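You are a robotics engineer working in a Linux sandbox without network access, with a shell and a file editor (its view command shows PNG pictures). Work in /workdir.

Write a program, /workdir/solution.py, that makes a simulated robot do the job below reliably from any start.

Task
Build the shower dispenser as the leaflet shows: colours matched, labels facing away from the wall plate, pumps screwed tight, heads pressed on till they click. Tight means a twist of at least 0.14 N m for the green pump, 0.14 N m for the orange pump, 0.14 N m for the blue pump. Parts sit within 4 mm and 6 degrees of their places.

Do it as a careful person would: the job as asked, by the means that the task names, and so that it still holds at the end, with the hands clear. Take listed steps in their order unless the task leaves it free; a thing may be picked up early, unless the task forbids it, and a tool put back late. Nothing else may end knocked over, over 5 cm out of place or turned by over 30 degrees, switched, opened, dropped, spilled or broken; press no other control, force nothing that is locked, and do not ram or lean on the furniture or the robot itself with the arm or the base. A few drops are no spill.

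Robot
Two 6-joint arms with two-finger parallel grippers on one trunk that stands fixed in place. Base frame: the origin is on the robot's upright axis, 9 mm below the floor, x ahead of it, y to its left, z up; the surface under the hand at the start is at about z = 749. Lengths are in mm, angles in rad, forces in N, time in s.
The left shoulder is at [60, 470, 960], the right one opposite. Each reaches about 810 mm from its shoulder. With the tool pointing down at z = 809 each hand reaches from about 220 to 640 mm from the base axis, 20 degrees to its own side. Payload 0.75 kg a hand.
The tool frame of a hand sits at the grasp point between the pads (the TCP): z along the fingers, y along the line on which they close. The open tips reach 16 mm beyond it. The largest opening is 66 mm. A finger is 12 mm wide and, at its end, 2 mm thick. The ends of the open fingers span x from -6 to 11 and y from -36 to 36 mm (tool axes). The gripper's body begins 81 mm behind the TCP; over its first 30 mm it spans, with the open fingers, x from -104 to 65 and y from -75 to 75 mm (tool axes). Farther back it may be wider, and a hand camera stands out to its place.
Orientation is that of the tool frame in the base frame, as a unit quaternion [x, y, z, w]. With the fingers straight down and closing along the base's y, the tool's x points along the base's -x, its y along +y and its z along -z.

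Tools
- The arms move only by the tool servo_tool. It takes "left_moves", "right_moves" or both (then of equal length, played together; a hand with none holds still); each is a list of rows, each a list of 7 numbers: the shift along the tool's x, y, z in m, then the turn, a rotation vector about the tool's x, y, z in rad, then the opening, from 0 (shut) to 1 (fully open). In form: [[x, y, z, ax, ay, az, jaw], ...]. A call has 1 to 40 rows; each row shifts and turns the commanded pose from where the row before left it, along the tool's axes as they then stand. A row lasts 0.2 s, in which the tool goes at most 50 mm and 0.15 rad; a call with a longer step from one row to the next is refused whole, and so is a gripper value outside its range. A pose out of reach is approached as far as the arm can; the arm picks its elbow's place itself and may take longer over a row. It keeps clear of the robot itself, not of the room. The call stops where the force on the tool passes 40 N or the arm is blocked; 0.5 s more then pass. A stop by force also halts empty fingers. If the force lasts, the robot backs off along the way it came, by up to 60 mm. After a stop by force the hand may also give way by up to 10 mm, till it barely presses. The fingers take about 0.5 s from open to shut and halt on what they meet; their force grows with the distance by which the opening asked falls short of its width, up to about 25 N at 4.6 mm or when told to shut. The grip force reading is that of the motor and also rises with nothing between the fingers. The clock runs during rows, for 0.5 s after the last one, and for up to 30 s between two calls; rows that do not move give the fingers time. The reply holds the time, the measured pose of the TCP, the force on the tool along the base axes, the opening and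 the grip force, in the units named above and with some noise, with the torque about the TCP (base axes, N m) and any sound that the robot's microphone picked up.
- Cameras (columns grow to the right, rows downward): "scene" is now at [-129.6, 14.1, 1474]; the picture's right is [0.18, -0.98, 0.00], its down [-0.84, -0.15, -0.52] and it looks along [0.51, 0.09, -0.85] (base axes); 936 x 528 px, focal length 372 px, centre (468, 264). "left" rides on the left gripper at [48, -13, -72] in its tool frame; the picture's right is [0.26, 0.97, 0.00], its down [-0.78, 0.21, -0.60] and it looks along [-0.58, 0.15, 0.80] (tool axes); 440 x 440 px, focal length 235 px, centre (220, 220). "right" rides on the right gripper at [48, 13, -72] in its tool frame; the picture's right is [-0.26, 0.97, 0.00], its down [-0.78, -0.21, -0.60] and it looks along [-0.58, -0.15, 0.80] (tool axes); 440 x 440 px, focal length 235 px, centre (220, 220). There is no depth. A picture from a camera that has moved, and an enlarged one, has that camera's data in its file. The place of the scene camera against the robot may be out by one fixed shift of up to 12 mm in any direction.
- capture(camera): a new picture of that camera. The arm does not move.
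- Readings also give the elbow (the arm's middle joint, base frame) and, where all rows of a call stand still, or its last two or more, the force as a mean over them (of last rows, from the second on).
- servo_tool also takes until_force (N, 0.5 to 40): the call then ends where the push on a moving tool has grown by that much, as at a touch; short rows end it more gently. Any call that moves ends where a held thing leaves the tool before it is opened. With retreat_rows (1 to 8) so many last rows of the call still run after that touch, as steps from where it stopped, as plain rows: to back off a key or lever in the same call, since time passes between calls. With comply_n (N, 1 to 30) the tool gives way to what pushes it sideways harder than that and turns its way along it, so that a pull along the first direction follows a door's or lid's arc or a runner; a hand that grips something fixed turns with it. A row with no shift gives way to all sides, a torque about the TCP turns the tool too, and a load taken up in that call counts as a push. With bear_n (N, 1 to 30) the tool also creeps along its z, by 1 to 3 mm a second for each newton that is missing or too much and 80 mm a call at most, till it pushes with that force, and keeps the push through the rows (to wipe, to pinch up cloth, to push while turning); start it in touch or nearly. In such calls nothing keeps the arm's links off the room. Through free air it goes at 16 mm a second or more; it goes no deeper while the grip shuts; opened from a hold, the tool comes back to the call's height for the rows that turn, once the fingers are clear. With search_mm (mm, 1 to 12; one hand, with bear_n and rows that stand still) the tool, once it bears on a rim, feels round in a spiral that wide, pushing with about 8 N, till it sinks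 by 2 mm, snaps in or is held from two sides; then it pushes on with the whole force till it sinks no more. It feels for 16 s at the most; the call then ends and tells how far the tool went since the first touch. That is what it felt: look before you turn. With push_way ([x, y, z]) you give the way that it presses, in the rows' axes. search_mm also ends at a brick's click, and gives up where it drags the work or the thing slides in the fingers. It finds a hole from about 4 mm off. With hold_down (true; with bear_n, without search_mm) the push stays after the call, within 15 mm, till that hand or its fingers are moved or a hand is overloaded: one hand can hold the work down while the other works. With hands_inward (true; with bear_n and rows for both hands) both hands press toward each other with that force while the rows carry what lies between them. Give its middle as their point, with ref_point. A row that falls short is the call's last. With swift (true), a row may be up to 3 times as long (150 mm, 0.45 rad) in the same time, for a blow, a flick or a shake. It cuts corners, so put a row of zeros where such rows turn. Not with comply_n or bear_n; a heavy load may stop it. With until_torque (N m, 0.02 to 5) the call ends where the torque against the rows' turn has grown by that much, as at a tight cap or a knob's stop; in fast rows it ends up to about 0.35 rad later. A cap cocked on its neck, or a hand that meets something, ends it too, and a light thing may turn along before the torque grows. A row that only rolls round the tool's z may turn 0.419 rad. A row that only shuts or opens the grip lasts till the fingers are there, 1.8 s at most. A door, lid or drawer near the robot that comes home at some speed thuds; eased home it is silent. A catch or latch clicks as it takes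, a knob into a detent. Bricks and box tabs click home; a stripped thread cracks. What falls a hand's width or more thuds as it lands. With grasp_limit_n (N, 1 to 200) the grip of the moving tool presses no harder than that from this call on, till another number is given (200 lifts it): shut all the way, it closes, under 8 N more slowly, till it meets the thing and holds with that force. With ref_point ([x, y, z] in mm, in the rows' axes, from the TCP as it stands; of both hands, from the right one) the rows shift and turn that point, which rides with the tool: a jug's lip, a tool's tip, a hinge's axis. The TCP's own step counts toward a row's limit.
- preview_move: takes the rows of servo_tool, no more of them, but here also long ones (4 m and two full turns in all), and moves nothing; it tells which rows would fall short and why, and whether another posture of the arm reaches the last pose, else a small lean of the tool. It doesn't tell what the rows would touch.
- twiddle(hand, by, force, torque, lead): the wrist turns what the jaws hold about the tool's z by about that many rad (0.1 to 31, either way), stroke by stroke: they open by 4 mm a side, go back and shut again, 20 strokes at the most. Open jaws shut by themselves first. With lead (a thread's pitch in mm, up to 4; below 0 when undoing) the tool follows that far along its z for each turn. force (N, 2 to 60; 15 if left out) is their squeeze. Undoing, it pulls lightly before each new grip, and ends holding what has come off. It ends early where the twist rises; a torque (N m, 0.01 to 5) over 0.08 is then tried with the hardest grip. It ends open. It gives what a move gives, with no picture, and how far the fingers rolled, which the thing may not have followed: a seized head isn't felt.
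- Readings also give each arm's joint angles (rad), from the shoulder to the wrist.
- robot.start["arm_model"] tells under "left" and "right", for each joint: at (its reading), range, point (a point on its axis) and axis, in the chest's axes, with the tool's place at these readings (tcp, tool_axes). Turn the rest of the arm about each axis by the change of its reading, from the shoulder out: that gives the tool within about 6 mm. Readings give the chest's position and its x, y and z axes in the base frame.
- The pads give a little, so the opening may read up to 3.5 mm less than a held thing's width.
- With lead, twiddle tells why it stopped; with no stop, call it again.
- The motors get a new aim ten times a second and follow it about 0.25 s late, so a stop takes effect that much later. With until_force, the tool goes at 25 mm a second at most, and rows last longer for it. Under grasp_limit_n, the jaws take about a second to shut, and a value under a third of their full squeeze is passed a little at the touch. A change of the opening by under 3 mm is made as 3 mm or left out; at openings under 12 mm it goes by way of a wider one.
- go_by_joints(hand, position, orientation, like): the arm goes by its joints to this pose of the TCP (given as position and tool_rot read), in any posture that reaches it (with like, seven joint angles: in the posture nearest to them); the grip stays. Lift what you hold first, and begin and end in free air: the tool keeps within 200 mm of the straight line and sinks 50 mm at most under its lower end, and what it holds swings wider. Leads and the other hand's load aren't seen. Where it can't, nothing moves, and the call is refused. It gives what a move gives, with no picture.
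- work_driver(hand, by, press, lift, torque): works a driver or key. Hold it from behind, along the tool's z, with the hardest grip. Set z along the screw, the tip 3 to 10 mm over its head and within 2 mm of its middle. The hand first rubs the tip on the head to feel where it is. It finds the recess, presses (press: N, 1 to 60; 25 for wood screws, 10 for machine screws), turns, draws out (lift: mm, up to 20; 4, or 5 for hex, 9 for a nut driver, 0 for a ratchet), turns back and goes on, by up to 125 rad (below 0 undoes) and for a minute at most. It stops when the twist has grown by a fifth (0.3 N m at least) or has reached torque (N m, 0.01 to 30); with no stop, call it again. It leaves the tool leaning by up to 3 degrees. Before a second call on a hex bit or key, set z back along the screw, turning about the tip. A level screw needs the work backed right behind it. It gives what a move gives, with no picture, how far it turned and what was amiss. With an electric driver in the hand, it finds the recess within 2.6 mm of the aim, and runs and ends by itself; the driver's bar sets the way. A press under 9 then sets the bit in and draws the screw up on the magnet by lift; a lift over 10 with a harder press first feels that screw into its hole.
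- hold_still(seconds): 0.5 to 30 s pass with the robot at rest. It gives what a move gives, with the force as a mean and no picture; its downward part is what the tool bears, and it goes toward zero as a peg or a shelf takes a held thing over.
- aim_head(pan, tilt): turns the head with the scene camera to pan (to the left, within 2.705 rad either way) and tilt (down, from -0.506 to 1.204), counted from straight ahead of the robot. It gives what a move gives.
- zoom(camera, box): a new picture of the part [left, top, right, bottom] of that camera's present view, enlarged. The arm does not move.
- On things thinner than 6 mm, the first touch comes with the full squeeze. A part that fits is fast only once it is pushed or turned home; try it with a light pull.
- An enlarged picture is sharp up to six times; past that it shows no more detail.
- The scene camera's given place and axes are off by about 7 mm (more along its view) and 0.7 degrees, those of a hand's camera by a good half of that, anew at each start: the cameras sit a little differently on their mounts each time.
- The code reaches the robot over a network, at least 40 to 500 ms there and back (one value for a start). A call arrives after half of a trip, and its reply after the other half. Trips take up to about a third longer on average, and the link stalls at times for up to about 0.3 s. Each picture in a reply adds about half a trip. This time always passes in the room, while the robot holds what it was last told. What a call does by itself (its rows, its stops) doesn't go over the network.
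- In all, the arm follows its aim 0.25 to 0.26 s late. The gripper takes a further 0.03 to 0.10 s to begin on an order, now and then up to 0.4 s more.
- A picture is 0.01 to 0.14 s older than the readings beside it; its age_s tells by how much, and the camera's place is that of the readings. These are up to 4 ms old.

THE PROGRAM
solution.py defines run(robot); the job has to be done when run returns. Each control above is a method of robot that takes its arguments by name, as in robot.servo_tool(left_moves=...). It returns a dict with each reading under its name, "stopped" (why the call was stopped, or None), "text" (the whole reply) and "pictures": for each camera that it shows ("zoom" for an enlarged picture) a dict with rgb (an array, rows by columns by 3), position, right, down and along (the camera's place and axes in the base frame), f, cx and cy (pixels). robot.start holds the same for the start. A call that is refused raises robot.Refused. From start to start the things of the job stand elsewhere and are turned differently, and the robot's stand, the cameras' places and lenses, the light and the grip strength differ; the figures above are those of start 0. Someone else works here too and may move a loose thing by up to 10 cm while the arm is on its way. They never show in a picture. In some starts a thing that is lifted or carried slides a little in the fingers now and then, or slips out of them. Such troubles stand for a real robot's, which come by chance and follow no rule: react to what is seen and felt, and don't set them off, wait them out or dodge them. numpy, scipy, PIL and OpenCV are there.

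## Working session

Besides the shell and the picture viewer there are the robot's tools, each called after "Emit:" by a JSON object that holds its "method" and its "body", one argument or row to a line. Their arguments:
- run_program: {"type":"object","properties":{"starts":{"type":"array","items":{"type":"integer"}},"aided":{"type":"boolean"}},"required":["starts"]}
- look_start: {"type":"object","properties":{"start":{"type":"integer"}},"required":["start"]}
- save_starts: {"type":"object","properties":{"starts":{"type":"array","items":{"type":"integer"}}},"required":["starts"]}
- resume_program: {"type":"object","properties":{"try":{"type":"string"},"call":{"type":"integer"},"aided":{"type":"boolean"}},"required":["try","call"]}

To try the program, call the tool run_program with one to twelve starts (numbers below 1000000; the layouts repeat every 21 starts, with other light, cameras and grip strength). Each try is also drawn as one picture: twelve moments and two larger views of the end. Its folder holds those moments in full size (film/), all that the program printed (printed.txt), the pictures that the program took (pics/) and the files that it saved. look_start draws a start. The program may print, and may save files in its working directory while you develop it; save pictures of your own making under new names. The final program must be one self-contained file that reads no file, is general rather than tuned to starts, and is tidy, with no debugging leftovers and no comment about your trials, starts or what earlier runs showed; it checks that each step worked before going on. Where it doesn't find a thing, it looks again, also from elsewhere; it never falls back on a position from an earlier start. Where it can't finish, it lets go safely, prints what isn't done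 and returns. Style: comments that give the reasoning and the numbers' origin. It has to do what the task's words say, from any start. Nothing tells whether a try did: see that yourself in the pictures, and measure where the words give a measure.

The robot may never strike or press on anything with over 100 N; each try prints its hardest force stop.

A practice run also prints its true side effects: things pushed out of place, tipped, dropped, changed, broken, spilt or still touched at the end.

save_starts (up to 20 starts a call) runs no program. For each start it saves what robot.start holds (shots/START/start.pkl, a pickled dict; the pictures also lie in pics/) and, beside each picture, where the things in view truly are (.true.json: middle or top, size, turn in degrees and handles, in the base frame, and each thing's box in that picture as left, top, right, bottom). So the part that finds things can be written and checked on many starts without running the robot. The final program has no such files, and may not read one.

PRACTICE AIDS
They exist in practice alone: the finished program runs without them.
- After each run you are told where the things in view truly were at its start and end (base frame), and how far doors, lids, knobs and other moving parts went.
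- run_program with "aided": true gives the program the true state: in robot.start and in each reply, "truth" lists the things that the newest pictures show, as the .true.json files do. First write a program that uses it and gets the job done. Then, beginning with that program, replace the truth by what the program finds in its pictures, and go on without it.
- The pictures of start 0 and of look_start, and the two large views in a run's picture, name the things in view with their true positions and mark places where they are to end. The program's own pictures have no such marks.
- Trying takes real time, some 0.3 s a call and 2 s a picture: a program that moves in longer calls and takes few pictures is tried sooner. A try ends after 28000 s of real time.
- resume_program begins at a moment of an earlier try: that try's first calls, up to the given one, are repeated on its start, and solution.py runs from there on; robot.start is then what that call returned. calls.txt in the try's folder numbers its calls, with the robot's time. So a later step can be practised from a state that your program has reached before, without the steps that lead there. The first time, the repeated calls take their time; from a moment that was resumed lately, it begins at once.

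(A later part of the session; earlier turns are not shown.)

```bash
cd /workdir && wc -l src/*.py && cat src/00_head.py src/10_geometry.py src/20_shapes.py
```

```text
    20 src/00_head.py
    95 src/10_geometry.py
   233 src/20_shapes.py
   295 src/30_vision.py
    61 src/40_kinematics.py
   150 src/50_world.py
    74 src/55_parts.py
   299 src/60_sight.py
   155 src/65_arm.py
    89 src/70_room.py
   208 src/75_grasps.py
   145 src/78_scout.py
   206 src/80_handler.py
   402 src/90_job.py
  2432 total
"""Builds the shower dispenser in the leaflet's order: bottles, neck plate, collars, pumps, heads.

The parts are located by fitting the outlines of simple solid models to the pictures. One Kalman
filter holds the poses of all parts together with the errors of the arms and cameras, so every
picture also calibrates the robot. A regrasp planner picks the arm and the grasp for each part, and
every step is checked by sight before the next one begins.

Lengths are in mm, angles in rad, forces in N. A pose is a 4 x 4 matrix; a twist is a small change
of pose, as three shifts followed by a rotation vector.
"""
import collections
import contextlib
import functools
import itertools
import re

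import cv2
import numpy as np
from scipy.spatial.transform import Rotation


# ---------------------------------------------------------------------------------------------
# Geometry
# ---------------------------------------------------------------------------------------------

def pose(rotation, position):
    T = np.eye(4)
    T[:3, :3], T[:3, 3] = rotation, position
    return T


def shift(x=0.0, y=0.0, z=0.0):
    return pose(np.eye(3), (x, y, z))


def turn(axis, angle):
    """The pose that turns about the x, y or z axis."""
    i, j = {"x": (1, 2), "y": (2, 0), "z": (0, 1)}[axis]
    T = np.eye(4)
    T[i, i] = T[j, j] = np.cos(angle)
    T[j, i] = np.sin(angle)
    T[i, j] = -T[j, i]
    return T


def inverse(T):
    return pose(T[:3, :3].T, -T[:3, :3].T @ T[:3, 3])


def carry(T, points):
    return np.asarray(points) @ T[:3, :3].T + T[:3, 3]


def carry_each(poses, points):
    """The points (or the centres of balls) at each of an array of poses."""
    return np.einsum("...ij,nj->...ni", poses[..., :3, :3], points[:, :3]) + poses[..., None, :3, 3]


def unit(v):
    return v / np.maximum(np.linalg.norm(v, axis=-1, keepdims=True), 1e-12)


def from_twist(v):
    return pose(cv2.Rodrigues(np.array(v[3:], float))[0], v[:3])


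def to_twist(T):
    return np.r_[T[:3, 3], Rotation.from_matrix(T[:3, :3]).as_rotvec()]


def adjoint(T):
    """The matrix that takes a twist in T's own frame to the frame in which T is given."""
    A = np.zeros((6, 6))
    A[:3, :3] = A[3:, 3:] = T[:3, :3]
    A[:3, 3:] = np.cross(T[:3, 3], T[:3, :3].T).T
    return A


def upright_axes(T):
    """The matrix that takes a twist along the outer frame's axes, about T's origin, into T's frame."""
    return adjoint(pose(T[:3, :3].T, (0, 0, 0)))


def spread(T, sigma):
    """Covariance, in T's frame, of independent errors along and about the outer frame's axes."""
    A = upright_axes(T) * sigma
    return A @ A.T


def heading(T):
    """The turn about z that comes nearest to T's rotation."""
    return np.arctan2(T[1, 0] - T[0, 1], T[0, 0] + T[1, 1])


def lean(T):
    """Angle between T's z axis and the outer one."""
    return np.arccos(np.clip(T[2, 2], -1, 1))


def full_circle(count):
    return np.arange(count) * 2 * np.pi / count


def grid(*axes):
    return np.stack(np.meshgrid(*axes, indexing="ij"), -1).reshape(-1, len(axes))


def level_poses(xs, ys, headings):
    """The poses in the plane z = 0 with every combination of these positions and headings."""
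    places = np.array([shift(x, y) for x, y in grid(xs, ys)])
    return (places[:, None] @ np.array([turn("z", a) for a in headings])).reshape(-1, 4, 4)


CUBE = grid((-1, 1), (-1, 1), (-1, 1))


# ---------------------------------------------------------------------------------------------
# Solid models. All sizes were measured by fitting these models to close-up pictures.
# ---------------------------------------------------------------------------------------------

# Upright metal faces mirror the table and look unlike level ones, so they count as a material.
TABLE, GREEN, ORANGE, BLUE, WHITE, METAL, METAL_SIDE, BLACK = range(8)
COLOURS = {GREEN: "green", ORANGE: "orange", BLUE: "blue"}
STATION = {GREEN: -75.0, ORANGE: 0.0, BLUE: 75.0}  # x of each pocket, as the bracket's tags show
POCKET_Y = -1.55
FLOOR, RIM, LIP = 4.0, 32.1, 34.3                  # heights in the bracket; the lip flares out from the rim
SHOULDER, MOUTH = 115.0, 145.0                     # heights on a bottle
PLATE_UNDERSIDE, PLATE_TOP = 12.0, 16.0
COLLAR_TOP = 8.8
TUBE_END, CAP_TOP, NUT_TOP, STEM_TOP = -112.0, 19.3, 30.0, 39.0  # from the lower rim of a pump's cap
HEAD_TOP = 18.2
FULL_OPENING = 66.0
TIP_REACH, TIP_SIDE = 16.0, 2.5                    # the middle of the fingertips, along the tool's z and x
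FAR = 1e5

# A box is cut by three pairs of planes, and its rounded edges by six slanted pairs more.
SLABS = unit(np.array([[1, 0, 0], [0, 1, 0], [0, 0, 1], [1, 1, 0], [1, -1, 0],
                       [1, 0, 1], [1, 0, -1], [0, 1, 1], [0, 1, -1]], float))


class Shape:
    """Boxes and upright drums, with sample points on the lines that can show as edges.

    A sample is a point, a tangent and a radius. With a radius it stands for the outline of a
    rounded surface, which lies that far beside the point, square to the line of sight.
    """

    def __init__(self, spacing):
        self.spacing, self.solids, self.samples, self.slabs = spacing, [], [], SLABS[:3]

    def _add_samples(self, points, tangents, radius):
        for side in (radius, -radius) if radius else (0,):
            self.samples.append(np.c_[points, tangents, np.full(len(points), side)])

    def line(self, a, b, radius=0):
        a, b = np.array(a, float), np.array(b, float)
        count = int(np.linalg.norm(b - a) / self.spacing + 0.437)
        points = a + (np.arange(count)[:, None] + 0.5) / max(count, 1) * (b - a)
        self._add_samples(points, np.tile(unit(b - a), (count, 1)), radius)

    def rectangle(self, x0, y0, x1, y1, z):
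        corners = [(x0, y0, z), (x1, y0, z), (x1, y1, z), (x0, y1, z)]
        for k in range(4):
            self.line(corners[k - 1], corners[k])

    def circle(self, x, z, size, radius=0):
        a = full_circle(max(12, int(2 * np.pi * size / min(self.spacing, 3.5))))
        self._add_samples(np.c_[x + size * np.cos(a), size * np.sin(a), z + 0 * a],
                          np.c_[-np.sin(a), np.cos(a), 0 * a], radius)

    def box(self, low, high, material, rounding=0, hole=(0, 0), edges=True):
        """A box; hole is the x and the radius of an upright hole through it."""
        middle = (np.array(low) + high) / 2
        half = high - middle - rounding
        reach = abs(SLABS) @ half + rounding
        if rounding:
            self.slabs = SLABS
        else:
            reach[3:] += 1
        self.solids.append((SLABS @ middle - reach, SLABS @ middle + reach, FAR, *hole, material))
        if edges:
            for k, u, v in itertools.product(range(3), (-1, 1), (-1, 1)):
                self.line(middle + half * np.roll([-1, u, v], k), middle + half * np.roll([1, u, v], k), rounding)
        if hole[1]:
            self.circle(hole[0], high[2], hole[1])

    def drum(self, size, z0, z1, material, bore=0, rounding=0, rims=(True, True)):
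        """A cylinder about the z axis; rims tells whether its lower and upper edge are sharp."""
        high = np.r_[size + 0.1, size + 0.1, z1, [FAR] * 6]
        low = np.r_[-high[:2], z0, -high[3:]]
        self.solids.append((low, high, size, 0, bore, material))
        self.line((0, 0, z0 + rounding), (0, 0, z1 - rounding), size)
        for z, inward in itertools.compress(((z0, 1), (z1, -1)), rims):
            self.circle(0, z + inward * rounding, size - rounding, rounding)
            if bore:
                self.circle(0, z, bore)

    def finish(self):
        low, high, self.size, self.hole_x, self.hole_size, self.material = map(np.array, zip(*self.solids))
        self.low, self.high = low[:, :len(self.slabs)], high[:, :len(self.slabs)]
        samples = np.vstack(self.samples)
        self.points, self.tangents, self.radii = samples[:, :3], samples[:, 3:6], samples[:, 6]
        self.corners = grid(*zip(low[:, :3].min(0), high[:, :3].max(0)))
        self.middle = self.corners.mean(0)
        self.reach = np.linalg.norm(self.corners[0] - self.middle)
        cloud = np.vstack([self._skin(*solid) for solid in zip(low[:, :3], high[:, :3], self.size)])
        self.skin = cloud[np.unique(np.round(cloud / 3), axis=0, return_index=True)[1]]
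        return self

    @staticmethod
    def _skin(low, high, size):
        """Points at most 16 mm apart on one solid, for testing a carried part against obstacles."""
        axes = [np.linspace(a, b, int((b - a) / 16) + 2) for a, b in zip(low, high)]
        if size < FAR:
            a, z = grid(full_circle(8), axes[2]).T
            return np.c_[size * np.cos(a), size * np.sin(a), z]
        points = grid(*axes)
        return points[((points == low) | (points == high)).any(1)]

    def cast(self, origin, rays):
        """Distance, material and face number of what each ray meets first (distance FAR: nothing)."""
        slope = (rays @ self.slabs.T).T[:, None, :]
        slope = 1 / np.where(abs(slope) < 1e-9, 1e-9, slope)
        a = (self.low - self.slabs @ origin).T[:, :, None] * slope
        b = (self.high - self.slabs @ origin).T[:, :, None] * slope
        near = np.minimum(a, b)
        face, enter, leave = near.argmax(0), near.max(0), np.maximum(a, b).min(0)
        flat = rays[:, 0] ** 2 + rays[:, 1] ** 2 + 1e-12

        def through_cylinder(x, size):
            half = (origin[0] - x)[:, None] * rays[:, 0] + origin[1] * rays[:, 1]
            root = half ** 2 - flat * ((origin[0] - x) ** 2 + origin[1] ** 2 - size ** 2)[:, None]
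            root = np.sign(root) * np.sqrt(abs(root))
            return (-half - root) / flat, (-half + root) / flat

        if self.size.min() < FAR:
            first, last = through_cylinder(0 * self.size, self.size)
            face[first > enter] = len(SLABS)
            enter, leave = np.maximum(enter, first), np.minimum(leave, last)
        if self.hole_size.any():
            first, last = through_cylinder(self.hole_x, self.hole_size)
            in_hole = (first < enter) & (enter < last)
            face[in_hole] = len(SLABS) + 1
            enter = np.where(in_hole, last, enter)
        enter[(enter >= leave) | (enter < 0)] = FAR
        solid, ray = enter.argmin(0), np.arange(len(rays))
        material, face = self.material[solid], face[solid, ray]
        return enter[solid, ray], np.where((material == METAL) & (face != 2), METAL_SIDE, material), face

    def distance(self, points):
        """Distance of each point from the shape, below zero inside; holes count as filled."""
        out = np.maximum(self.low[:, None, :3] - points, points - self.high[:, None, :3])
        drums = self.size < FAR
        out[drums, :, 0] = np.hypot(points[:, 0], points[:, 1]) - self.size[drums, None]
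        out[drums, :, 1] = -FAR
        return (np.linalg.norm(np.maximum(out, 0), axis=2) + np.minimum(out.max(2), 0)).min(0)


def bracket_shape():
    """The wall plate is on the +y side, so labels and spouts face -y in every part's own frame."""
    s = Shape(6)
    s.box((-118, -32, 0), (118, 28.7, FLOOR), METAL, edges=False)
    s.box((-118, 28.7, 0), (118, 32, 70), METAL, edges=False)
    s.line((-118, -32, FLOOR), (118, -32, FLOOR))
    s.rectangle(-118, 28.7, 118, 32, 70)
    for x in (-118, 118):
        s.line((x, -32, FLOOR), (x, 28.7, FLOOR))
        s.line((x, 28.7, FLOOR), (x, 28.7, 70))
    for colour, x in STATION.items():
        for half_x, half_y, wall, z0, z1 in ((30.7, 27.5, 0.5, RIM, LIP), (30.05, 27.25, 2.9, FLOOR, RIM)):
            x0, x1, y0, y1 = x - half_x, x + half_x, POCKET_Y - half_y, POCKET_Y + half_y
            for a, b in (((x0, y0), (x1, y0 + wall)), ((x0, y1 - wall), (x1, y1)),
                         ((x0, y0), (x0 + wall, y1)), ((x1 - wall, y0), (x1, y1))):
                s.box((*a, z0), (*b, z1), METAL, edges=False)
            inset = wall if z1 == RIM else 0
            s.rectangle(x0 + inset, y0 + inset, x1 - inset, y1 - inset, z1)
        s.box((x - 20, y0 - 0.1, 10.5), (x + 20, y0, 22), colour)
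    return s.finish()


def bottle_shape(colour):
    s = Shape(5)
    s.box((-26, -23, 0), (26, 23, SHOULDER), colour, rounding=4)
    s.drum(12, SHOULDER, MOUTH, colour, bore=8.1, rims=(False, True))
    s.box((-22.2, -23.1, 39), (22.2, -23, 106), WHITE)
    return s.finish()


def plate_shape():
    s = Shape(6)
    for (x0, x1), x in zip(((-108, -37), (-37, 37), (37, 108)), STATION.values()):
        s.box((x0, -27, PLATE_UNDERSIDE), (x1, 27, PLATE_TOP), METAL, hole=(x, 13.45), edges=False)
    for y in (-27, 24.5):
        s.box((-108, y, 0), (108, y + 2.5, PLATE_UNDERSIDE), METAL, edges=False)
    s.rectangle(-108, -27, 108, 27, PLATE_TOP)
    return s.finish()


def collar_shape(colour):
    s = Shape(3)
    s.drum(19, 0, COLLAR_TOP, colour, bore=12.6)
    return s.finish()


def pump_shape(colour):
    s = Shape(3)
    s.drum(17.2, 0, CAP_TOP, colour, rounding=1)
    s.drum(7, CAP_TOP, NUT_TOP, WHITE)
    s.drum(3.95, NUT_TOP, STEM_TOP, WHITE, rounding=0.7, rims=(False, True))
    s.drum(6.85, -18, 0, WHITE, rims=(False, False))
    s.drum(2.2, TUBE_END, -31, WHITE, rounding=1, rims=(False, False))
    return s.finish()


def head_shape(colour):
    s = Shape(2.5)
    s.drum(10.9, 0, HEAD_TOP, colour, rounding=1.5)
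    s.box((-3.9, -33.9, 11.8), (3.9, -9, 17.7), colour, rounding=1.5)
    return s.finish()


def rack_shape():
    s = Shape(7)
    for (x0, x1), x in zip(((-90, -30), (-30, 30), (30, 90)), (-60, 0, 60)):
        s.box((x0, -23, 121), (x1, 23, 127), WHITE, hole=(x, 8.7), edges=False)
    for x, foot in ((-90, -112), (84, 90)):
        s.box((x, -23, 0), (x + 6, 23, 121), WHITE, edges=False)
        s.box((foot, -12, 0), (foot + 22, 12, 6), WHITE, edges=False)
    s.rectangle(-90, -23, 90, 23, 127)
    return s.finish()


def block_shape(low, high, material):
    s = Shape(12)
    s.box(low, high, material)
    return s.finish()


@functools.lru_cache
def hand_balls(opening):
    """Balls (x, y, z, radius in the tool's frame) that cover the hand, with a margin that grows from the tips."""
    balls = [(x, y, -103, 31) for x in (-12, 12) for y in (-54, -18, 18, 54)]
    balls += [(54, -14, -80, 21), (54, 14, -80, 21), (-80, 0, -120, 39), (0, 0, -150, 40), (0, 0, -195, 42)]
    # A finger is a wedge, 12 x 2 at its tip and 62 x 24 at 64 mm behind it.
    for back, across, side in itertools.product((1, 5, 10, 16, 23, 31, 40, 51, 64), np.linspace(-1, 1, 4), (-1, 1)):
        radius = 0.85 + 0.2 * back
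        balls.append((TIP_SIDE + across * (5 + 0.25 * back), side * (opening / 2 + radius), TIP_REACH - back, radius))
    return np.array(balls, float)
```

```bash
cd /workdir && cat src/50_world.py src/55_parts.py src/60_sight.py
```

```text
# ---------------------------------------------------------------------------------------------
# The map: one Kalman filter over the parts' poses and the errors of arms and cameras.
# Its frame is the base frame, levelled with the table.
# ---------------------------------------------------------------------------------------------

FREE = 1e3  # a standard deviation that leaves a direction open


class Filter:
    """Holds the joint covariance; each node keeps its own mean and owns a slice of the state."""

    SIZE = 162  # two arms of 24 numbers, and 6 each for three cameras, the table and 15 things

    def __init__(self):
        self.nodes, self.used, self.covariance = [], 0, np.zeros((self.SIZE, self.SIZE))

    def add(self, node, sigma):
        node.slot = slice(self.used, self.used + len(sigma))
        node.rows = np.eye(self.SIZE)[node.slot]
        self.covariance[node.slot, node.slot] = np.diag(np.square(sigma))
        self.used += len(sigma)
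        self.nodes.append(node)

    def doubt(self, rows):
        return rows @ self.covariance @ rows.T

    def update(self, rows, info, pull):
        """Takes in evidence, in information form, on the six quantities rows @ state."""
        gain = self.covariance @ rows.T @ np.linalg.inv(np.eye(6) + info @ self.doubt(rows))
        self.covariance -= gain @ info @ rows @ self.covariance
        self.covariance = (self.covariance + self.covariance.T) / 2
        for node in self.nodes:
            node.nudge(gain[node.slot] @ pull)

    def redefine(self, slot, rows):
        """From now on the state's slot stands for rows @ state."""
        change = np.eye(self.SIZE)
        change[slot] = rows
        self.covariance = change @ self.covariance @ change.T

    def loosen(self, part, sigma, frame=None):
        """The part, with all that rides on it, may have moved by sigma along and about a frame's axes."""
        rows = part.rows.T @ part.stirred(part.pivot if frame is None else frame, sigma)
        self.covariance += rows @ rows.T

    def reset(self, part, holder, local, sigma):
        """Forgets where the part was, and puts it at this pose on a holder, or, with none, in the map."""
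        part.local, part.holder = local, holder
        self.redefine(part.slot, 0 * part.rows)
        self.covariance[part.slot, part.slot] = np.diag(part.shows * sigma) ** 2

    def hand_over(self, node, holder):
        """From now on the node rides with this holder, or, with none, stays where it is."""
        T, rows = relative(node, holder) if holder else node.locate()
        self.redefine(node.slot, rows)
        node.local, node.holder = T, holder

    def pin(self, node, reference, wanted, sigma):
        """The node is at this pose in the reference's frame, within sigma along and about that frame's axes."""
        T, rows = relative(node, reference)
        axes = upright_axes(T) / sigma
        self.update(rows, axes @ axes.T, axes @ axes.T @ to_twist(inverse(T) @ wanted))


def relative(node, reference):
    """Pose of a node in another's frame, and the rows that give its error twist from the state."""
    (T, rows), (base, base_rows) = node.locate(), reference.locate()
    T = inverse(base) @ T
    return T, rows - adjoint(inverse(T)) @ base_rows


class Body:
    """A node with a pose of its own: in the map, or on its holder, which is a hand or the part that it sits on."""

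    def __init__(self, kalman, local, sigma):
        self.local, self.holder = local, None
        kalman.add(self, sigma)

    def nudge(self, twist):
        self.local = self.local @ from_twist(twist)

    def locate(self):
        if self.holder is None:
            return self.local, self.rows
        T, rows = self.holder.locate()
        return T @ self.local, self.rows + adjoint(inverse(self.local)) @ rows

    @property
    def pose(self):
        return self.holder.pose @ self.local if self.holder else self.local


class ArmModel:
    """Where an arm's tool truly is, given the joint angles that are read.

    The errors are an offset and a give under load for each joint, and a twist of the whole arm. Against
    measured poses these leave about 0.4 mm and 0.1 degrees; that rest, the play, is drawn anew as the arm moves.
    """

    OFFSET, GIVE, BASE, PLAY = (slice(k, k + 6) for k in range(0, 24, 6))
    PLAY_SIGMA = np.array([0.4] * 3 + [0.002] * 3)

    def __init__(self, kalman, side, q):
        self.kalman, self.side, self.q, self.errors = kalman, side, q, np.zeros(24)
        self.shoulder = shift(60, -470 * side, 960)
        self._located = None
        kalman.add(self, np.r_[0.015, 0.02, 0.02, 0.03, 0.03, 0.04, 0, 0.002, 0.004, 0.012, 0.012, 0,
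                               [7] * 3, [0.004] * 3, self.PLAY_SIGMA])

    def nudge(self, change):
        self.errors, self._located = self.errors + change, None

    def _base(self):
        return self.shoulder @ from_twist(self.errors[self.BASE]) @ inverse(self.shoulder)

    def _bend(self, q):
        return self.errors[self.OFFSET] + self.errors[self.GIVE] * weight_torques(self.side, q)

    def true_chain(self, q):
        """True joint points and tool pose at the read angles q."""
        points, _, tool = chain(self.side, q + self._bend(q))
        return carry(self._base(), points), self._base() @ tool @ from_twist(self.errors[self.PLAY])

    def locate(self):
        if self._located is None:
            points, axes, tool = chain(self.side, self.q + self._bend(self.q))
            screws = adjoint(inverse(tool)) @ np.c_[np.cross(points, axes), axes].T
            rows = np.c_[screws, screws * weight_torques(self.side, self.q),
                         adjoint(inverse(tool) @ self.shoulder), np.eye(6)]
            self._located = self.true_chain(self.q)[1], rows @ self.rows
        return self._located

    @property
    def pose(self):
        return self.locate()[0]

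    def solve(self, tools):
        """The angles to be read with the tool truly at these poses; for an array, the give is taken as it is now."""
        q = joints_for(self.side, inverse(self._base()) @ tools @ inverse(from_twist(self.errors[self.PLAY])))
        return q - self._bend(q - self._bend(q) if q.ndim == 1 else self.q)

    def moved_to(self, q):
        kept = np.exp(-np.linalg.norm(q - self.q) / 0.5 - 0.03)
        slot = slice(self.slot.stop - 6, self.slot.stop)
        self.kalman.redefine(slot, kept * self.rows[self.PLAY])
        self.kalman.covariance[slot, slot] += np.diag(self.PLAY_SIGMA ** 2) * (1 - kept ** 2)
        self.errors[self.PLAY] *= kept
        self.q, self._located = q, None


# ---------------------------------------------------------------------------------------------
# The things on the table
# ---------------------------------------------------------------------------------------------

# Standard deviations of a thing's pose about a way of resting, along and about the table's axes.
FLAT = np.array([FREE, FREE, 0.1, 0.001, 0.001, FREE])
PROPPED = np.array([FREE, FREE, 10, 0.2, 0.2, FREE])


def resting(shape, rotation):
    """The shape so turned, with its lowest point on the table."""
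    return shift(z=-carry(rotation, shape.skin)[:, 2].min()) @ rotation


class Part(Body):
    """rests lists the ways the part can lie on the table, the usual one first."""

    def __init__(self, kalman, kind, material, shape, rests=(np.eye(4),), anchor=None):
        super().__init__(kalman, np.eye(4), np.zeros(6))
        self.kind, self.material, self.shape = kind, material, shape
        self.name = f"{COLOURS[material]} {kind}" if material in COLOURS else kind
        self.rests = [resting(shape, rotation) for rotation in rests]
        self.anchor = shape.middle if anchor is None else np.array(anchor)  # the middle of its coloured patch
        self.round = kind in ("collar", "pump")
        self.shows = np.r_[np.ones(5), 0 if self.round else 1]
        self.known, self.movable = False, kind != "rack"  # the rack is bolted down

    def without_spin(self, covariance):
        """No picture shows a round part's turn about its axis, so that turn is kept as it is."""
        return covariance * np.outer(self.shows, self.shows)

    def stirred(self, frame, sigma):
        """A root of the covariance that comes of moving it by sigma along and about a frame's axes."""
        return self.shows[:, None] * adjoint(inverse(self.pose) @ frame) * sigma

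    @property
    def in_hand(self):
        return isinstance(self.holder, ArmModel)

    @property
    def footing(self):
        """The lowest part of the stack that it sits on."""
        return self.holder.footing if isinstance(self.holder, Part) else self

    @property
    def pivot(self):
        """The frame about which it moves unseen: the hand that holds it, or the map's axes at its anchor."""
        return self.holder.pose @ shift(TIP_SIDE, 0, 10) if self.in_hand else shift(*carry(self.pose, self.anchor))

    @property
    def item(self):
        return self.shape, self.pose

    def surroundings(self, margin):
        """The corners, in the map, of a box round the part."""
        return carry(self.pose, self.shape.corners + margin * CUBE)


def make_parts(kalman):
    """All things, large before small: what is found early explains the patches that it covers."""
    on_side = [turn("y", np.pi / 2) @ turn("z", a) for a in full_circle(4)]
    parts = [Part(kalman, "bottle", c, bottle_shape(c), [np.eye(4), *on_side]) for c in COLOURS]
    parts += [Part(kalman, "rack", WHITE, rack_shape(), anchor=(0, 0, 120)),
              Part(kalman, "bracket", METAL, bracket_shape()),
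              Part(kalman, "plate", METAL, plate_shape())]
    # A pump lies on its cap and the end of its tube, which slopes it by 0.13 rad.
    parts += [Part(kalman, "pump", c, pump_shape(c), [turn("y", np.pi / 2 - 0.13)], (0, 0, 10)) for c in COLOURS]
    parts += [Part(kalman, "collar", c, collar_shape(c)) for c in COLOURS]
    # A head that has fallen over lies on its side, rolled by 0.2 rad onto its spout, or on its top.
    fallen = [turn("y", side * np.pi / 2) @ turn("z", side * 0.2) for side in (-1, 1)] + [turn("y", np.pi)]
    parts += [Part(kalman, "head", c, head_shape(c), [np.eye(4), *fallen]) for c in COLOURS]
    return {(part.kind, part.material): part for part in parts}


# ---------------------------------------------------------------------------------------------
# Looking
# ---------------------------------------------------------------------------------------------

GOOD_FIT, FAIR_FIT = 0.55, 0.42  # the quality that a part needs when found anew, and right where it is expected
DECK = block_shape((-300, -640, 700), (185, 640, 833), BLACK)  # the plate on which the arms stand
# The leaflet, an A3 sheet that leans back, with a margin. As black, its drawings are never taken for parts.
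LEAFLET, LEAFLET_LEAN = block_shape((-10, -225, 0), (150, 225, 315), BLACK), 0.42
# How far a thing may have moved since it was last seen: untouched, touched, shoved, and in the fingers.
STILL = np.array([0.15, 0.15, 0.03, 3e-4, 3e-4, 0.001])
TOUCHED = np.array([2.5, 2.5, 0.1, 0.002, 0.002, 0.05])
MOVED = np.array([10, 10, 0.3, 0.005, 0.005, 0.2])
GRIPPED = np.array([1.5, 0.3, 1.5, 0.004, 0.05, 0.015])
SLIPPED = np.array([5, 1.5, 7, 0.02, 0.25, 0.1])


def camera_pose(data):
    u, _, v = np.linalg.svd(np.c_[data["right"], data["down"], data["along"]])
    return pose(u @ v, data["position"])


class Camera(Body):
    def __init__(self, kalman, name, data, local, sigma, holder=None):
        super().__init__(kalman, local, sigma)
        self.name, self.holder = name, holder
        self.focal, self.centre = data["f"], np.array([data["cx"], data["cy"]])
        self.size = np.array(data["rgb"].shape[1::-1])
        self.tint = None  # the table's colour as this camera shows it, at unit brightness
        self.opening = FULL_OPENING

    def pixels(self, points):
        points = carry(inverse(self.pose), points)
        return points[..., :2] / np.maximum(points[..., 2:], 10) * self.focal + self.centre

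    def fingers(self, opening):
        """Balls in a hand camera's frame that cover what it sees of its own hand."""
        balls = hand_balls(opening)
        balls = np.c_[carry(inverse(self.local), balls[:, :3]), balls[:, 3] + 2]
        return balls[np.linalg.norm(balls[:, :3], axis=1) > 1.3 * balls[:, 3]]

    def framed(self, points):
        """Which points, given in a hand camera's frame, are in its picture and not behind the open fingers."""
        inside = abs(points[:, :2]).max(1) * self.focal < points[:, 2] * self.size[0] / 2.1
        return inside & ~meets_balls(unit(points), self.fingers(FULL_OPENING))


class Sight:
    """Takes pictures and keeps the map in step with them."""

    def __init__(self, robot, kalman):
        self.robot, self.kalman = robot, kalman
        self.table = Body(kalman, shift(z=741), [0, 0, 10, 0, 0, 0])
        self.parts = make_parts(kalman)
        self.scene = self.table_rim = None
        self.leaflet = None  # its pose in the scene camera's frame, with which the map corrects it

    def fixtures(self):
        return [(DECK, np.eye(4))] + ([] if self.leaflet is None else [(LEAFLET, self.scene.pose @ self.leaflet)])

    def known(self):
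        return [part for part in self.parts.values() if part.known]

    def loose(self):
        return [part for part in self.known() if part.movable and part.holder is None]

    def on_plane(self, camera, rays, height=0.0):
        """Where rays of a camera meet the level plane at this height above the table."""
        T = camera.pose
        rays = rays @ T[:3, :3].T
        return T[:3, 3] + rays * (self.table.pose[2, 3] + height - T[2, 3]) / np.minimum(rays[:, 2:], -1e-3)

    def inside_rim(self, points):
        """How far inside the table's rim each point lies."""
        along = unit(np.roll(self.table_rim, -1, 0) - self.table_rim)
        offset = points[..., None, :2] - self.table_rim
        return (along[:, 0] * offset[..., 1] - along[:, 1] * offset[..., 0]).min(-1)

    def _balance(self, camera, data):
        """The picture divided by the table's colour in it."""
        rgb = data["rgb"].astype(np.float32)
        small = cv2.blur(rgb, (5, 5))[2::6, 2::6] + 1
        v, u = grid(np.arange(small.shape[0]), np.arange(small.shape[1])).T * 6 + 2
        x, y, _ = self.on_plane(camera, np.c_[u - data["cx"], v - data["cy"], np.full(len(u), data["f"])]).T
        level = small.mean(2).ravel()
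        tints = small.reshape(-1, 3) / level[:, None]
        # In front of the robot, most of what is bright and pale is table.
        likely = (abs(x - 470) < 220) & (abs(y) < 450) & (level > 60) & (np.ptp(tints, axis=1) < 0.6)
        if camera.tint is None:
            camera.tint = np.median(tints[likely], 0)
        alike = (abs(tints - camera.tint).max(1) < 0.025) & (level > 50)
        if (alike & likely).mean() > 0.15:
            camera.tint = np.median(tints[alike & likely], 0)
        brightness = np.percentile(level[alike], 60) if alike.mean() > 0.03 else 140
        return rgb / (camera.tint * brightness).astype(np.float32)

    def _zoom(self, camera, low, high):
        box = [int(v) for v in (*low, *high)]
        return self.robot.zoom(camera=camera.name, box=box)["pictures"]["zoom"]

    def picture(self, camera, points=None):
        """A new picture, enlarged (five times at most) to frame these points of the map."""
        size = camera.size
        if points is not None:
            pixels = np.clip(camera.pixels(points), 0, camera.size)
            size = camera.size * np.clip(((np.ptp(pixels, axis=0) + 24) / camera.size).max(), 0.2, 1)
        if size[0] > 0.9 * camera.size[0]:
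            data = self.robot.capture(camera=camera.name)["pictures"][camera.name]
        else:
            low = np.clip((pixels.min(0) + pixels.max(0) - size) / 2, 0, camera.size - size)
            data = self._zoom(camera, low, low + size)
        return Picture(self._balance(camera, data), data["f"], (data["cx"], data["cy"]),
                       camera.fingers(camera.opening) if camera.holder else None)

    def aim_scene_camera(self):
        """Points the head at the table, once and for all, and finds the table's rim."""
        self.robot.aim_head(pan=0, tilt=0.85)
        data = self.robot.capture(camera="scene")["pictures"]["scene"]
        self.scene = Camera(self.kalman, "scene", data, camera_pose(data), [7, 7, 9, 0.01, 0.01, 0.01])
        picture = Picture(self._balance(self.scene, data), data["f"], (data["cx"], data["cy"]))
        pixels = grid(np.arange(picture.size[1]), np.arange(picture.size[0]))[:, ::-1]
        points = self.on_plane(self.scene, picture.rays(pixels))
        top = (picture.label == TABLE) & (abs(picture.signals[GREY]) < 0.05) & (picture.signals[BRIGHT] > -0.4)
        top &= (points[:, 0] < 800).reshape(top.shape)
        top = cv2.morphologyEx(cv2.medianBlur(top.astype(np.uint8), 3), cv2.MORPH_OPEN, np.ones((5, 5), np.uint8))
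        _, patch, stats, _ = cv2.connectedComponentsWithStats(top)
        largest = points[patch.ravel() == 1 + stats[1:, cv2.CC_STAT_AREA].argmax(), :2]
        self.table_rim = cv2.approxPolyDP(cv2.convexHull(largest.astype(np.float32)), 6, True)[:, 0].astype(float)

    def panorama(self):
        """The whole table from the scene camera, put together from six pictures enlarged three times."""
        camera, tile = self.scene, self.scene.size // 3
        corners = camera.pixels(np.array([(x, y, z) for x, z in ((190, 730), (800, 1020)) for y in (-680, 680)]))
        low, high = np.clip([corners.min(0), corners.max(0) - tile], 0, camera.size - tile)
        origin = np.floor(np.minimum(low, high))
        size = tuple(3 * int(v) for v in np.maximum(low, high) + tile - origin)
        centre = 3 * (camera.centre - origin)
        total = np.zeros((size[1], size[0], 4), np.float32)
        for corner in grid(np.linspace(low[0], high[0], 3), np.linspace(low[1], high[1], 2)):
            data = self._zoom(camera, corner, corner + tile)
            # Weights that fade towards each tile's rim leave no seams to be taken for edges.
            fade = np.outer(*(np.minimum(np.arange(n) + 1, n - np.arange(n)) for n in data["rgb"].shape[:2]))
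            layer = np.dstack([self._balance(camera, data) * fade[..., None], fade]).astype(np.float32)
            scale = 3 * camera.focal / data["f"]
            offset = centre - 0.5 - scale * (np.array([data["cx"], data["cy"]]) - 0.5)
            total += cv2.warpAffine(layer, np.c_[np.eye(2) * scale, offset], size)
        return Picture(total[..., :3] / np.maximum(total[..., 3:], 1e-3), 3 * camera.focal, centre)

    def find_leaflet(self, panorama):
        """Stands the leaflet where the least table shows just inside its outline, and the most just outside."""
        feet = (self.table.pose @ level_poses(np.arange(560, 860, 7), np.arange(-500, 501, 14), np.arange(-0.5, 0.51, 0.05))
                @ turn("y", LEAFLET_LEAN))
        across, up = np.linspace(-200, 200, 21), (6, 20, 40, 60)

        def table_share(points):
            pixels = panorama.pixels(carry_each(inverse(self.scene.pose) @ feet, points))
            return (panorama.label_at(pixels) == TABLE).mean(1)

        merit = (table_share(grid([0], across, [-6])) + table_share(grid([0], (-222, 222), up))
                 - 4 * table_share(grid([0], across, up)))
        self.leaflet = inverse(self.scene.pose) @ feet[merit.argmax()]

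    def _others(self, eye, *ignored):
        """The shapes and poses of all else that is known, in the frame of an eye."""
        items = self.fixtures() + [part.item for part in self.known() if part not in ignored]
        return [(shape, inverse(eye) @ T) for shape, T in items]

    def unhidden(self, eye, points, *ignored):
        """Which points have none of the known things between them and the eye."""
        distances = cast_scene(self._others(shift(*eye), *ignored), unit(points - eye))[0]
        return distances > np.linalg.norm(points - eye, axis=1) - 3

    def follow(self, camera, picture, part, stirs=(STILL, MOVED)):
        """Fits a part near its place in the map, and takes a good fit in. Returns True if it is there,
        False if it clearly is not, and None if the picture cannot tell.

        stirs are ever wider doubts about how far it has moved; the map takes over the first that explains it.
        """
        guess, rows = relative(part, camera)
        if part.kind == "rack":
            return True
        if picture.focal < 0.55 * np.linalg.norm(carry(guess, part.anchor)):  # pixels a mm
            return None
        others, doubt, best, missing = self._others(camera.pose, part), self.kalman.doubt(rows), None, True
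        for sigma in stirs:
            root = part.stirred(part.footing.pivot, sigma)
            fit = Fit(picture, part.shape, guess, doubt + root @ root.T, others)
            if part.in_hand:
                fit.quality *= 1.25  # from so close, glints and the fingers' reflections spoil a fifth of the outline
            trace("follow", camera, picture, part, fit)
            missing &= fit.seen > 40 and fit.quality < 0.27
            needed = FAIR_FIT if sigma is stirs[0] else max(GOOD_FIT, best[0].quality + 0.08 if best else 0)
            if fit.seen > 40 and fit.quality > needed and fit.surprise < 22:  # chance leaves 1 in 1000 above 22
                best = fit, sigma, root @ root.T
            if fit.seen <= 40 or (best and (sigma is STILL or fit.quality > 0.8)):
                break
        if best is None:
            return False if missing else None
        fit, sigma, stir = best
        share = max((0.17, 0.45, 1), key=lambda share: fit.evidence(doubt + share ** 2 * stir))
        self.kalman.loosen(part.footing, share * sigma)
        self.kalman.update(rows, fit.info, fit.pull)
        return True

    def _patches(self, camera, picture, part):
        """Boxes round the patches of the part's material, over the table, that no known thing explains."""
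        mask = cv2.morphologyEx((picture.label == part.material).astype(np.uint8), cv2.MORPH_OPEN,
                                np.ones((3, 3), np.uint8))[::2, ::2].copy()
        v, u = np.nonzero(mask)
        rays = picture.rays(2.0 * np.c_[u, v])
        inside = np.maximum(*(self.inside_rim(self.on_plane(camera, rays, h)) for h in (0, part.anchor[2]))) > -40
        mask[v[~inside], u[~inside]] = 0
        v, u, rays = v[inside], u[inside], rays[inside]
        material = cast_scene(self._others(camera.pose, part), rays)[1]
        explained = np.zeros_like(mask)
        explained[v, u] = np.isin(material, (part.material, BLACK)) if part.material in COLOURS else material != TABLE
        mask[cv2.dilate(explained, np.ones((5, 5), np.uint8)) > 0] = 0
        mask = cv2.morphologyEx(mask, cv2.MORPH_CLOSE, np.ones((5, 5), np.uint8))
        _, _, stats, middles = cv2.connectedComponentsWithStats(mask)
        distance = np.linalg.norm(self.on_plane(camera, picture.rays(2 * middles)) - camera.pose[:3, 3], axis=1)
        area = stats[:, cv2.CC_STAT_AREA] * (2 * distance / picture.focal) ** 2
        # A patch under a tenth of the part's usual area is too little to tell what it is.
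        least = 40 if part.kind in ("collar", "pump", "head") else 500
        order = [k for k in np.argsort(-area) if k > 0 and area[k] > least][:8]
        return [(2.0 * stats[k, :2], 2.0 * (stats[k, :2] + stats[k, 2:4])) for k in order]

    def clues(self, camera, picture, part):
        """The places on the table at which the part's material shows unexplained."""
        middles = np.reshape([(low + high) / 2 for low, high in self._patches(camera, picture, part)], (-1, 2))
        return self.on_plane(camera, picture.rays(middles), 12)

    def _guesses(self, camera, picture, part, rests):
        """For each patch, way of resting and heading: the best place of the part's outline, and its score."""
        view, guesses = inverse(camera.pose), []
        headings = {"collar": 1, "head": 24, "bottle": 24}.get(part.kind, 72)
        for patch, (low, high) in enumerate(self._patches(camera, picture, part)):
            middle = (low + high)[None] / 2
            scale = picture.focal / carry(view, self.on_plane(camera, picture.rays(middle)))[0, 2]
            tolerance = (4 if part.shape.reach > 100 else 2.5) * scale
            half = np.minimum(0.35 * (high - low), 100 * scale) + 0.3 * min(part.shape.reach, 60) * scale
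            shifts = grid(*(np.arange(-h, h, max(tolerance, h / 14)) for h in half))
            margin = 2 * part.shape.reach * scale
            field = EdgeField(picture, low - margin, high + margin, tolerance)
            for rest, angle in itertools.product(rests, full_circle(headings)):
                lying = self.table.pose @ turn("z", angle) @ rest
                anchor, height = carry(lying, part.anchor), carry(rest, part.anchor)[2]

                def placed(pixel):
                    return shift(*self.on_plane(camera, picture.rays(pixel), height)[0] - anchor) @ lying

                outline = Outline(picture, part.shape, view @ placed(middle))
                if len(outline) >= 10:
                    scores = field.score(outline, shifts[:, None]) / (outline.trust.sum() + 5)
                    guesses.append((scores.max(), patch, rest, placed(middle + shifts[scores.argmax()])))
        return sorted(guesses, key=lambda guess: -guess[0])

    def find(self, camera, picture, part, any_rest=False):
        """Searches the whole picture for a part, and enters it in the map if it is there."""
        view, others, tried, best = inverse(camera.pose), self._others(camera.pose, part), [], None
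        table, table_rows = relative(self.table, camera)
        for _, patch, rest, T in self._guesses(camera, picture, part, part.rests if any_rest else part.rests[:1]):
            same_patch = [old for old_patch, old in tried if old_patch == patch]
            if len(same_patch) >= 4 or any(np.linalg.norm(to_twist(inverse(T) @ old)[3:]) < 0.4 for old in same_patch):
                continue
            tried.append((patch, T))
            camera_doubt = self.kalman.doubt(adjoint(inverse(T) @ self.table.pose) @ table_rows)
            for sigma in {"pump": [PROPPED], "rack": [FLAT]}.get(part.kind, [FLAT, PROPPED]):
                doubt = spread(T, np.minimum(sigma, [3, 3, 3, 0.15, 0.15, 4 / part.shape.reach]))
                # Along the line of sight only the part's size tells where it is.
                sight = np.r_[unit(inverse(view @ T)[:3, 3]), 0, 0, 0]
                doubt += np.outer(sight, sight) * (camera_doubt[:3, :3].trace() + sigma[2] ** 2)
                doubt[3:, 3:] += camera_doubt[3:, 3:]
                fit = Fit(picture, part.shape, view @ T, part.without_spin(doubt), others)
                merit = fit.quality * fit.seen / (fit.seen + 15) - (0.1 if sigma is PROPPED else 0)
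                if fit.quality > GOOD_FIT and fit.seen > 50 and (best is None or merit > best[0]):
                    best = merit, fit, rest, sigma
                trace("find", camera, picture, part, fit)
                if not 0.2 < fit.quality < 0.75:
                    break
            if len(tried) >= 7:
                break
        if best is None:
            return False
        _, fit, rest, sigma = best
        part.known = True
        self.kalman.reset(part, None, camera.pose @ fit.pose, [50, 50, 50, 0.5, 0.5, 0.5])
        trust = 0.02 if part.kind == "rack" else 0.5  # the rack's model is only good enough to keep clear of it
        self.kalman.update(relative(part, camera)[1], trust * fit.info, trust * (fit.pull - fit.info @ fit.twist))
        self.lay(part, rest, sigma)
        trace("found", camera, picture, part, fit)
        return True

    def lay(self, part, rest, sigma):
        """Tells the map that the part rests on the table in this way."""
        T = inverse(self.table.pose) @ part.pose
        wanted = turn("z", heading(T @ inverse(rest))) @ rest
        wanted[:2, 3] = T[:2, 3]
        self.kalman.pin(part, self.table, wanted, sigma)
```

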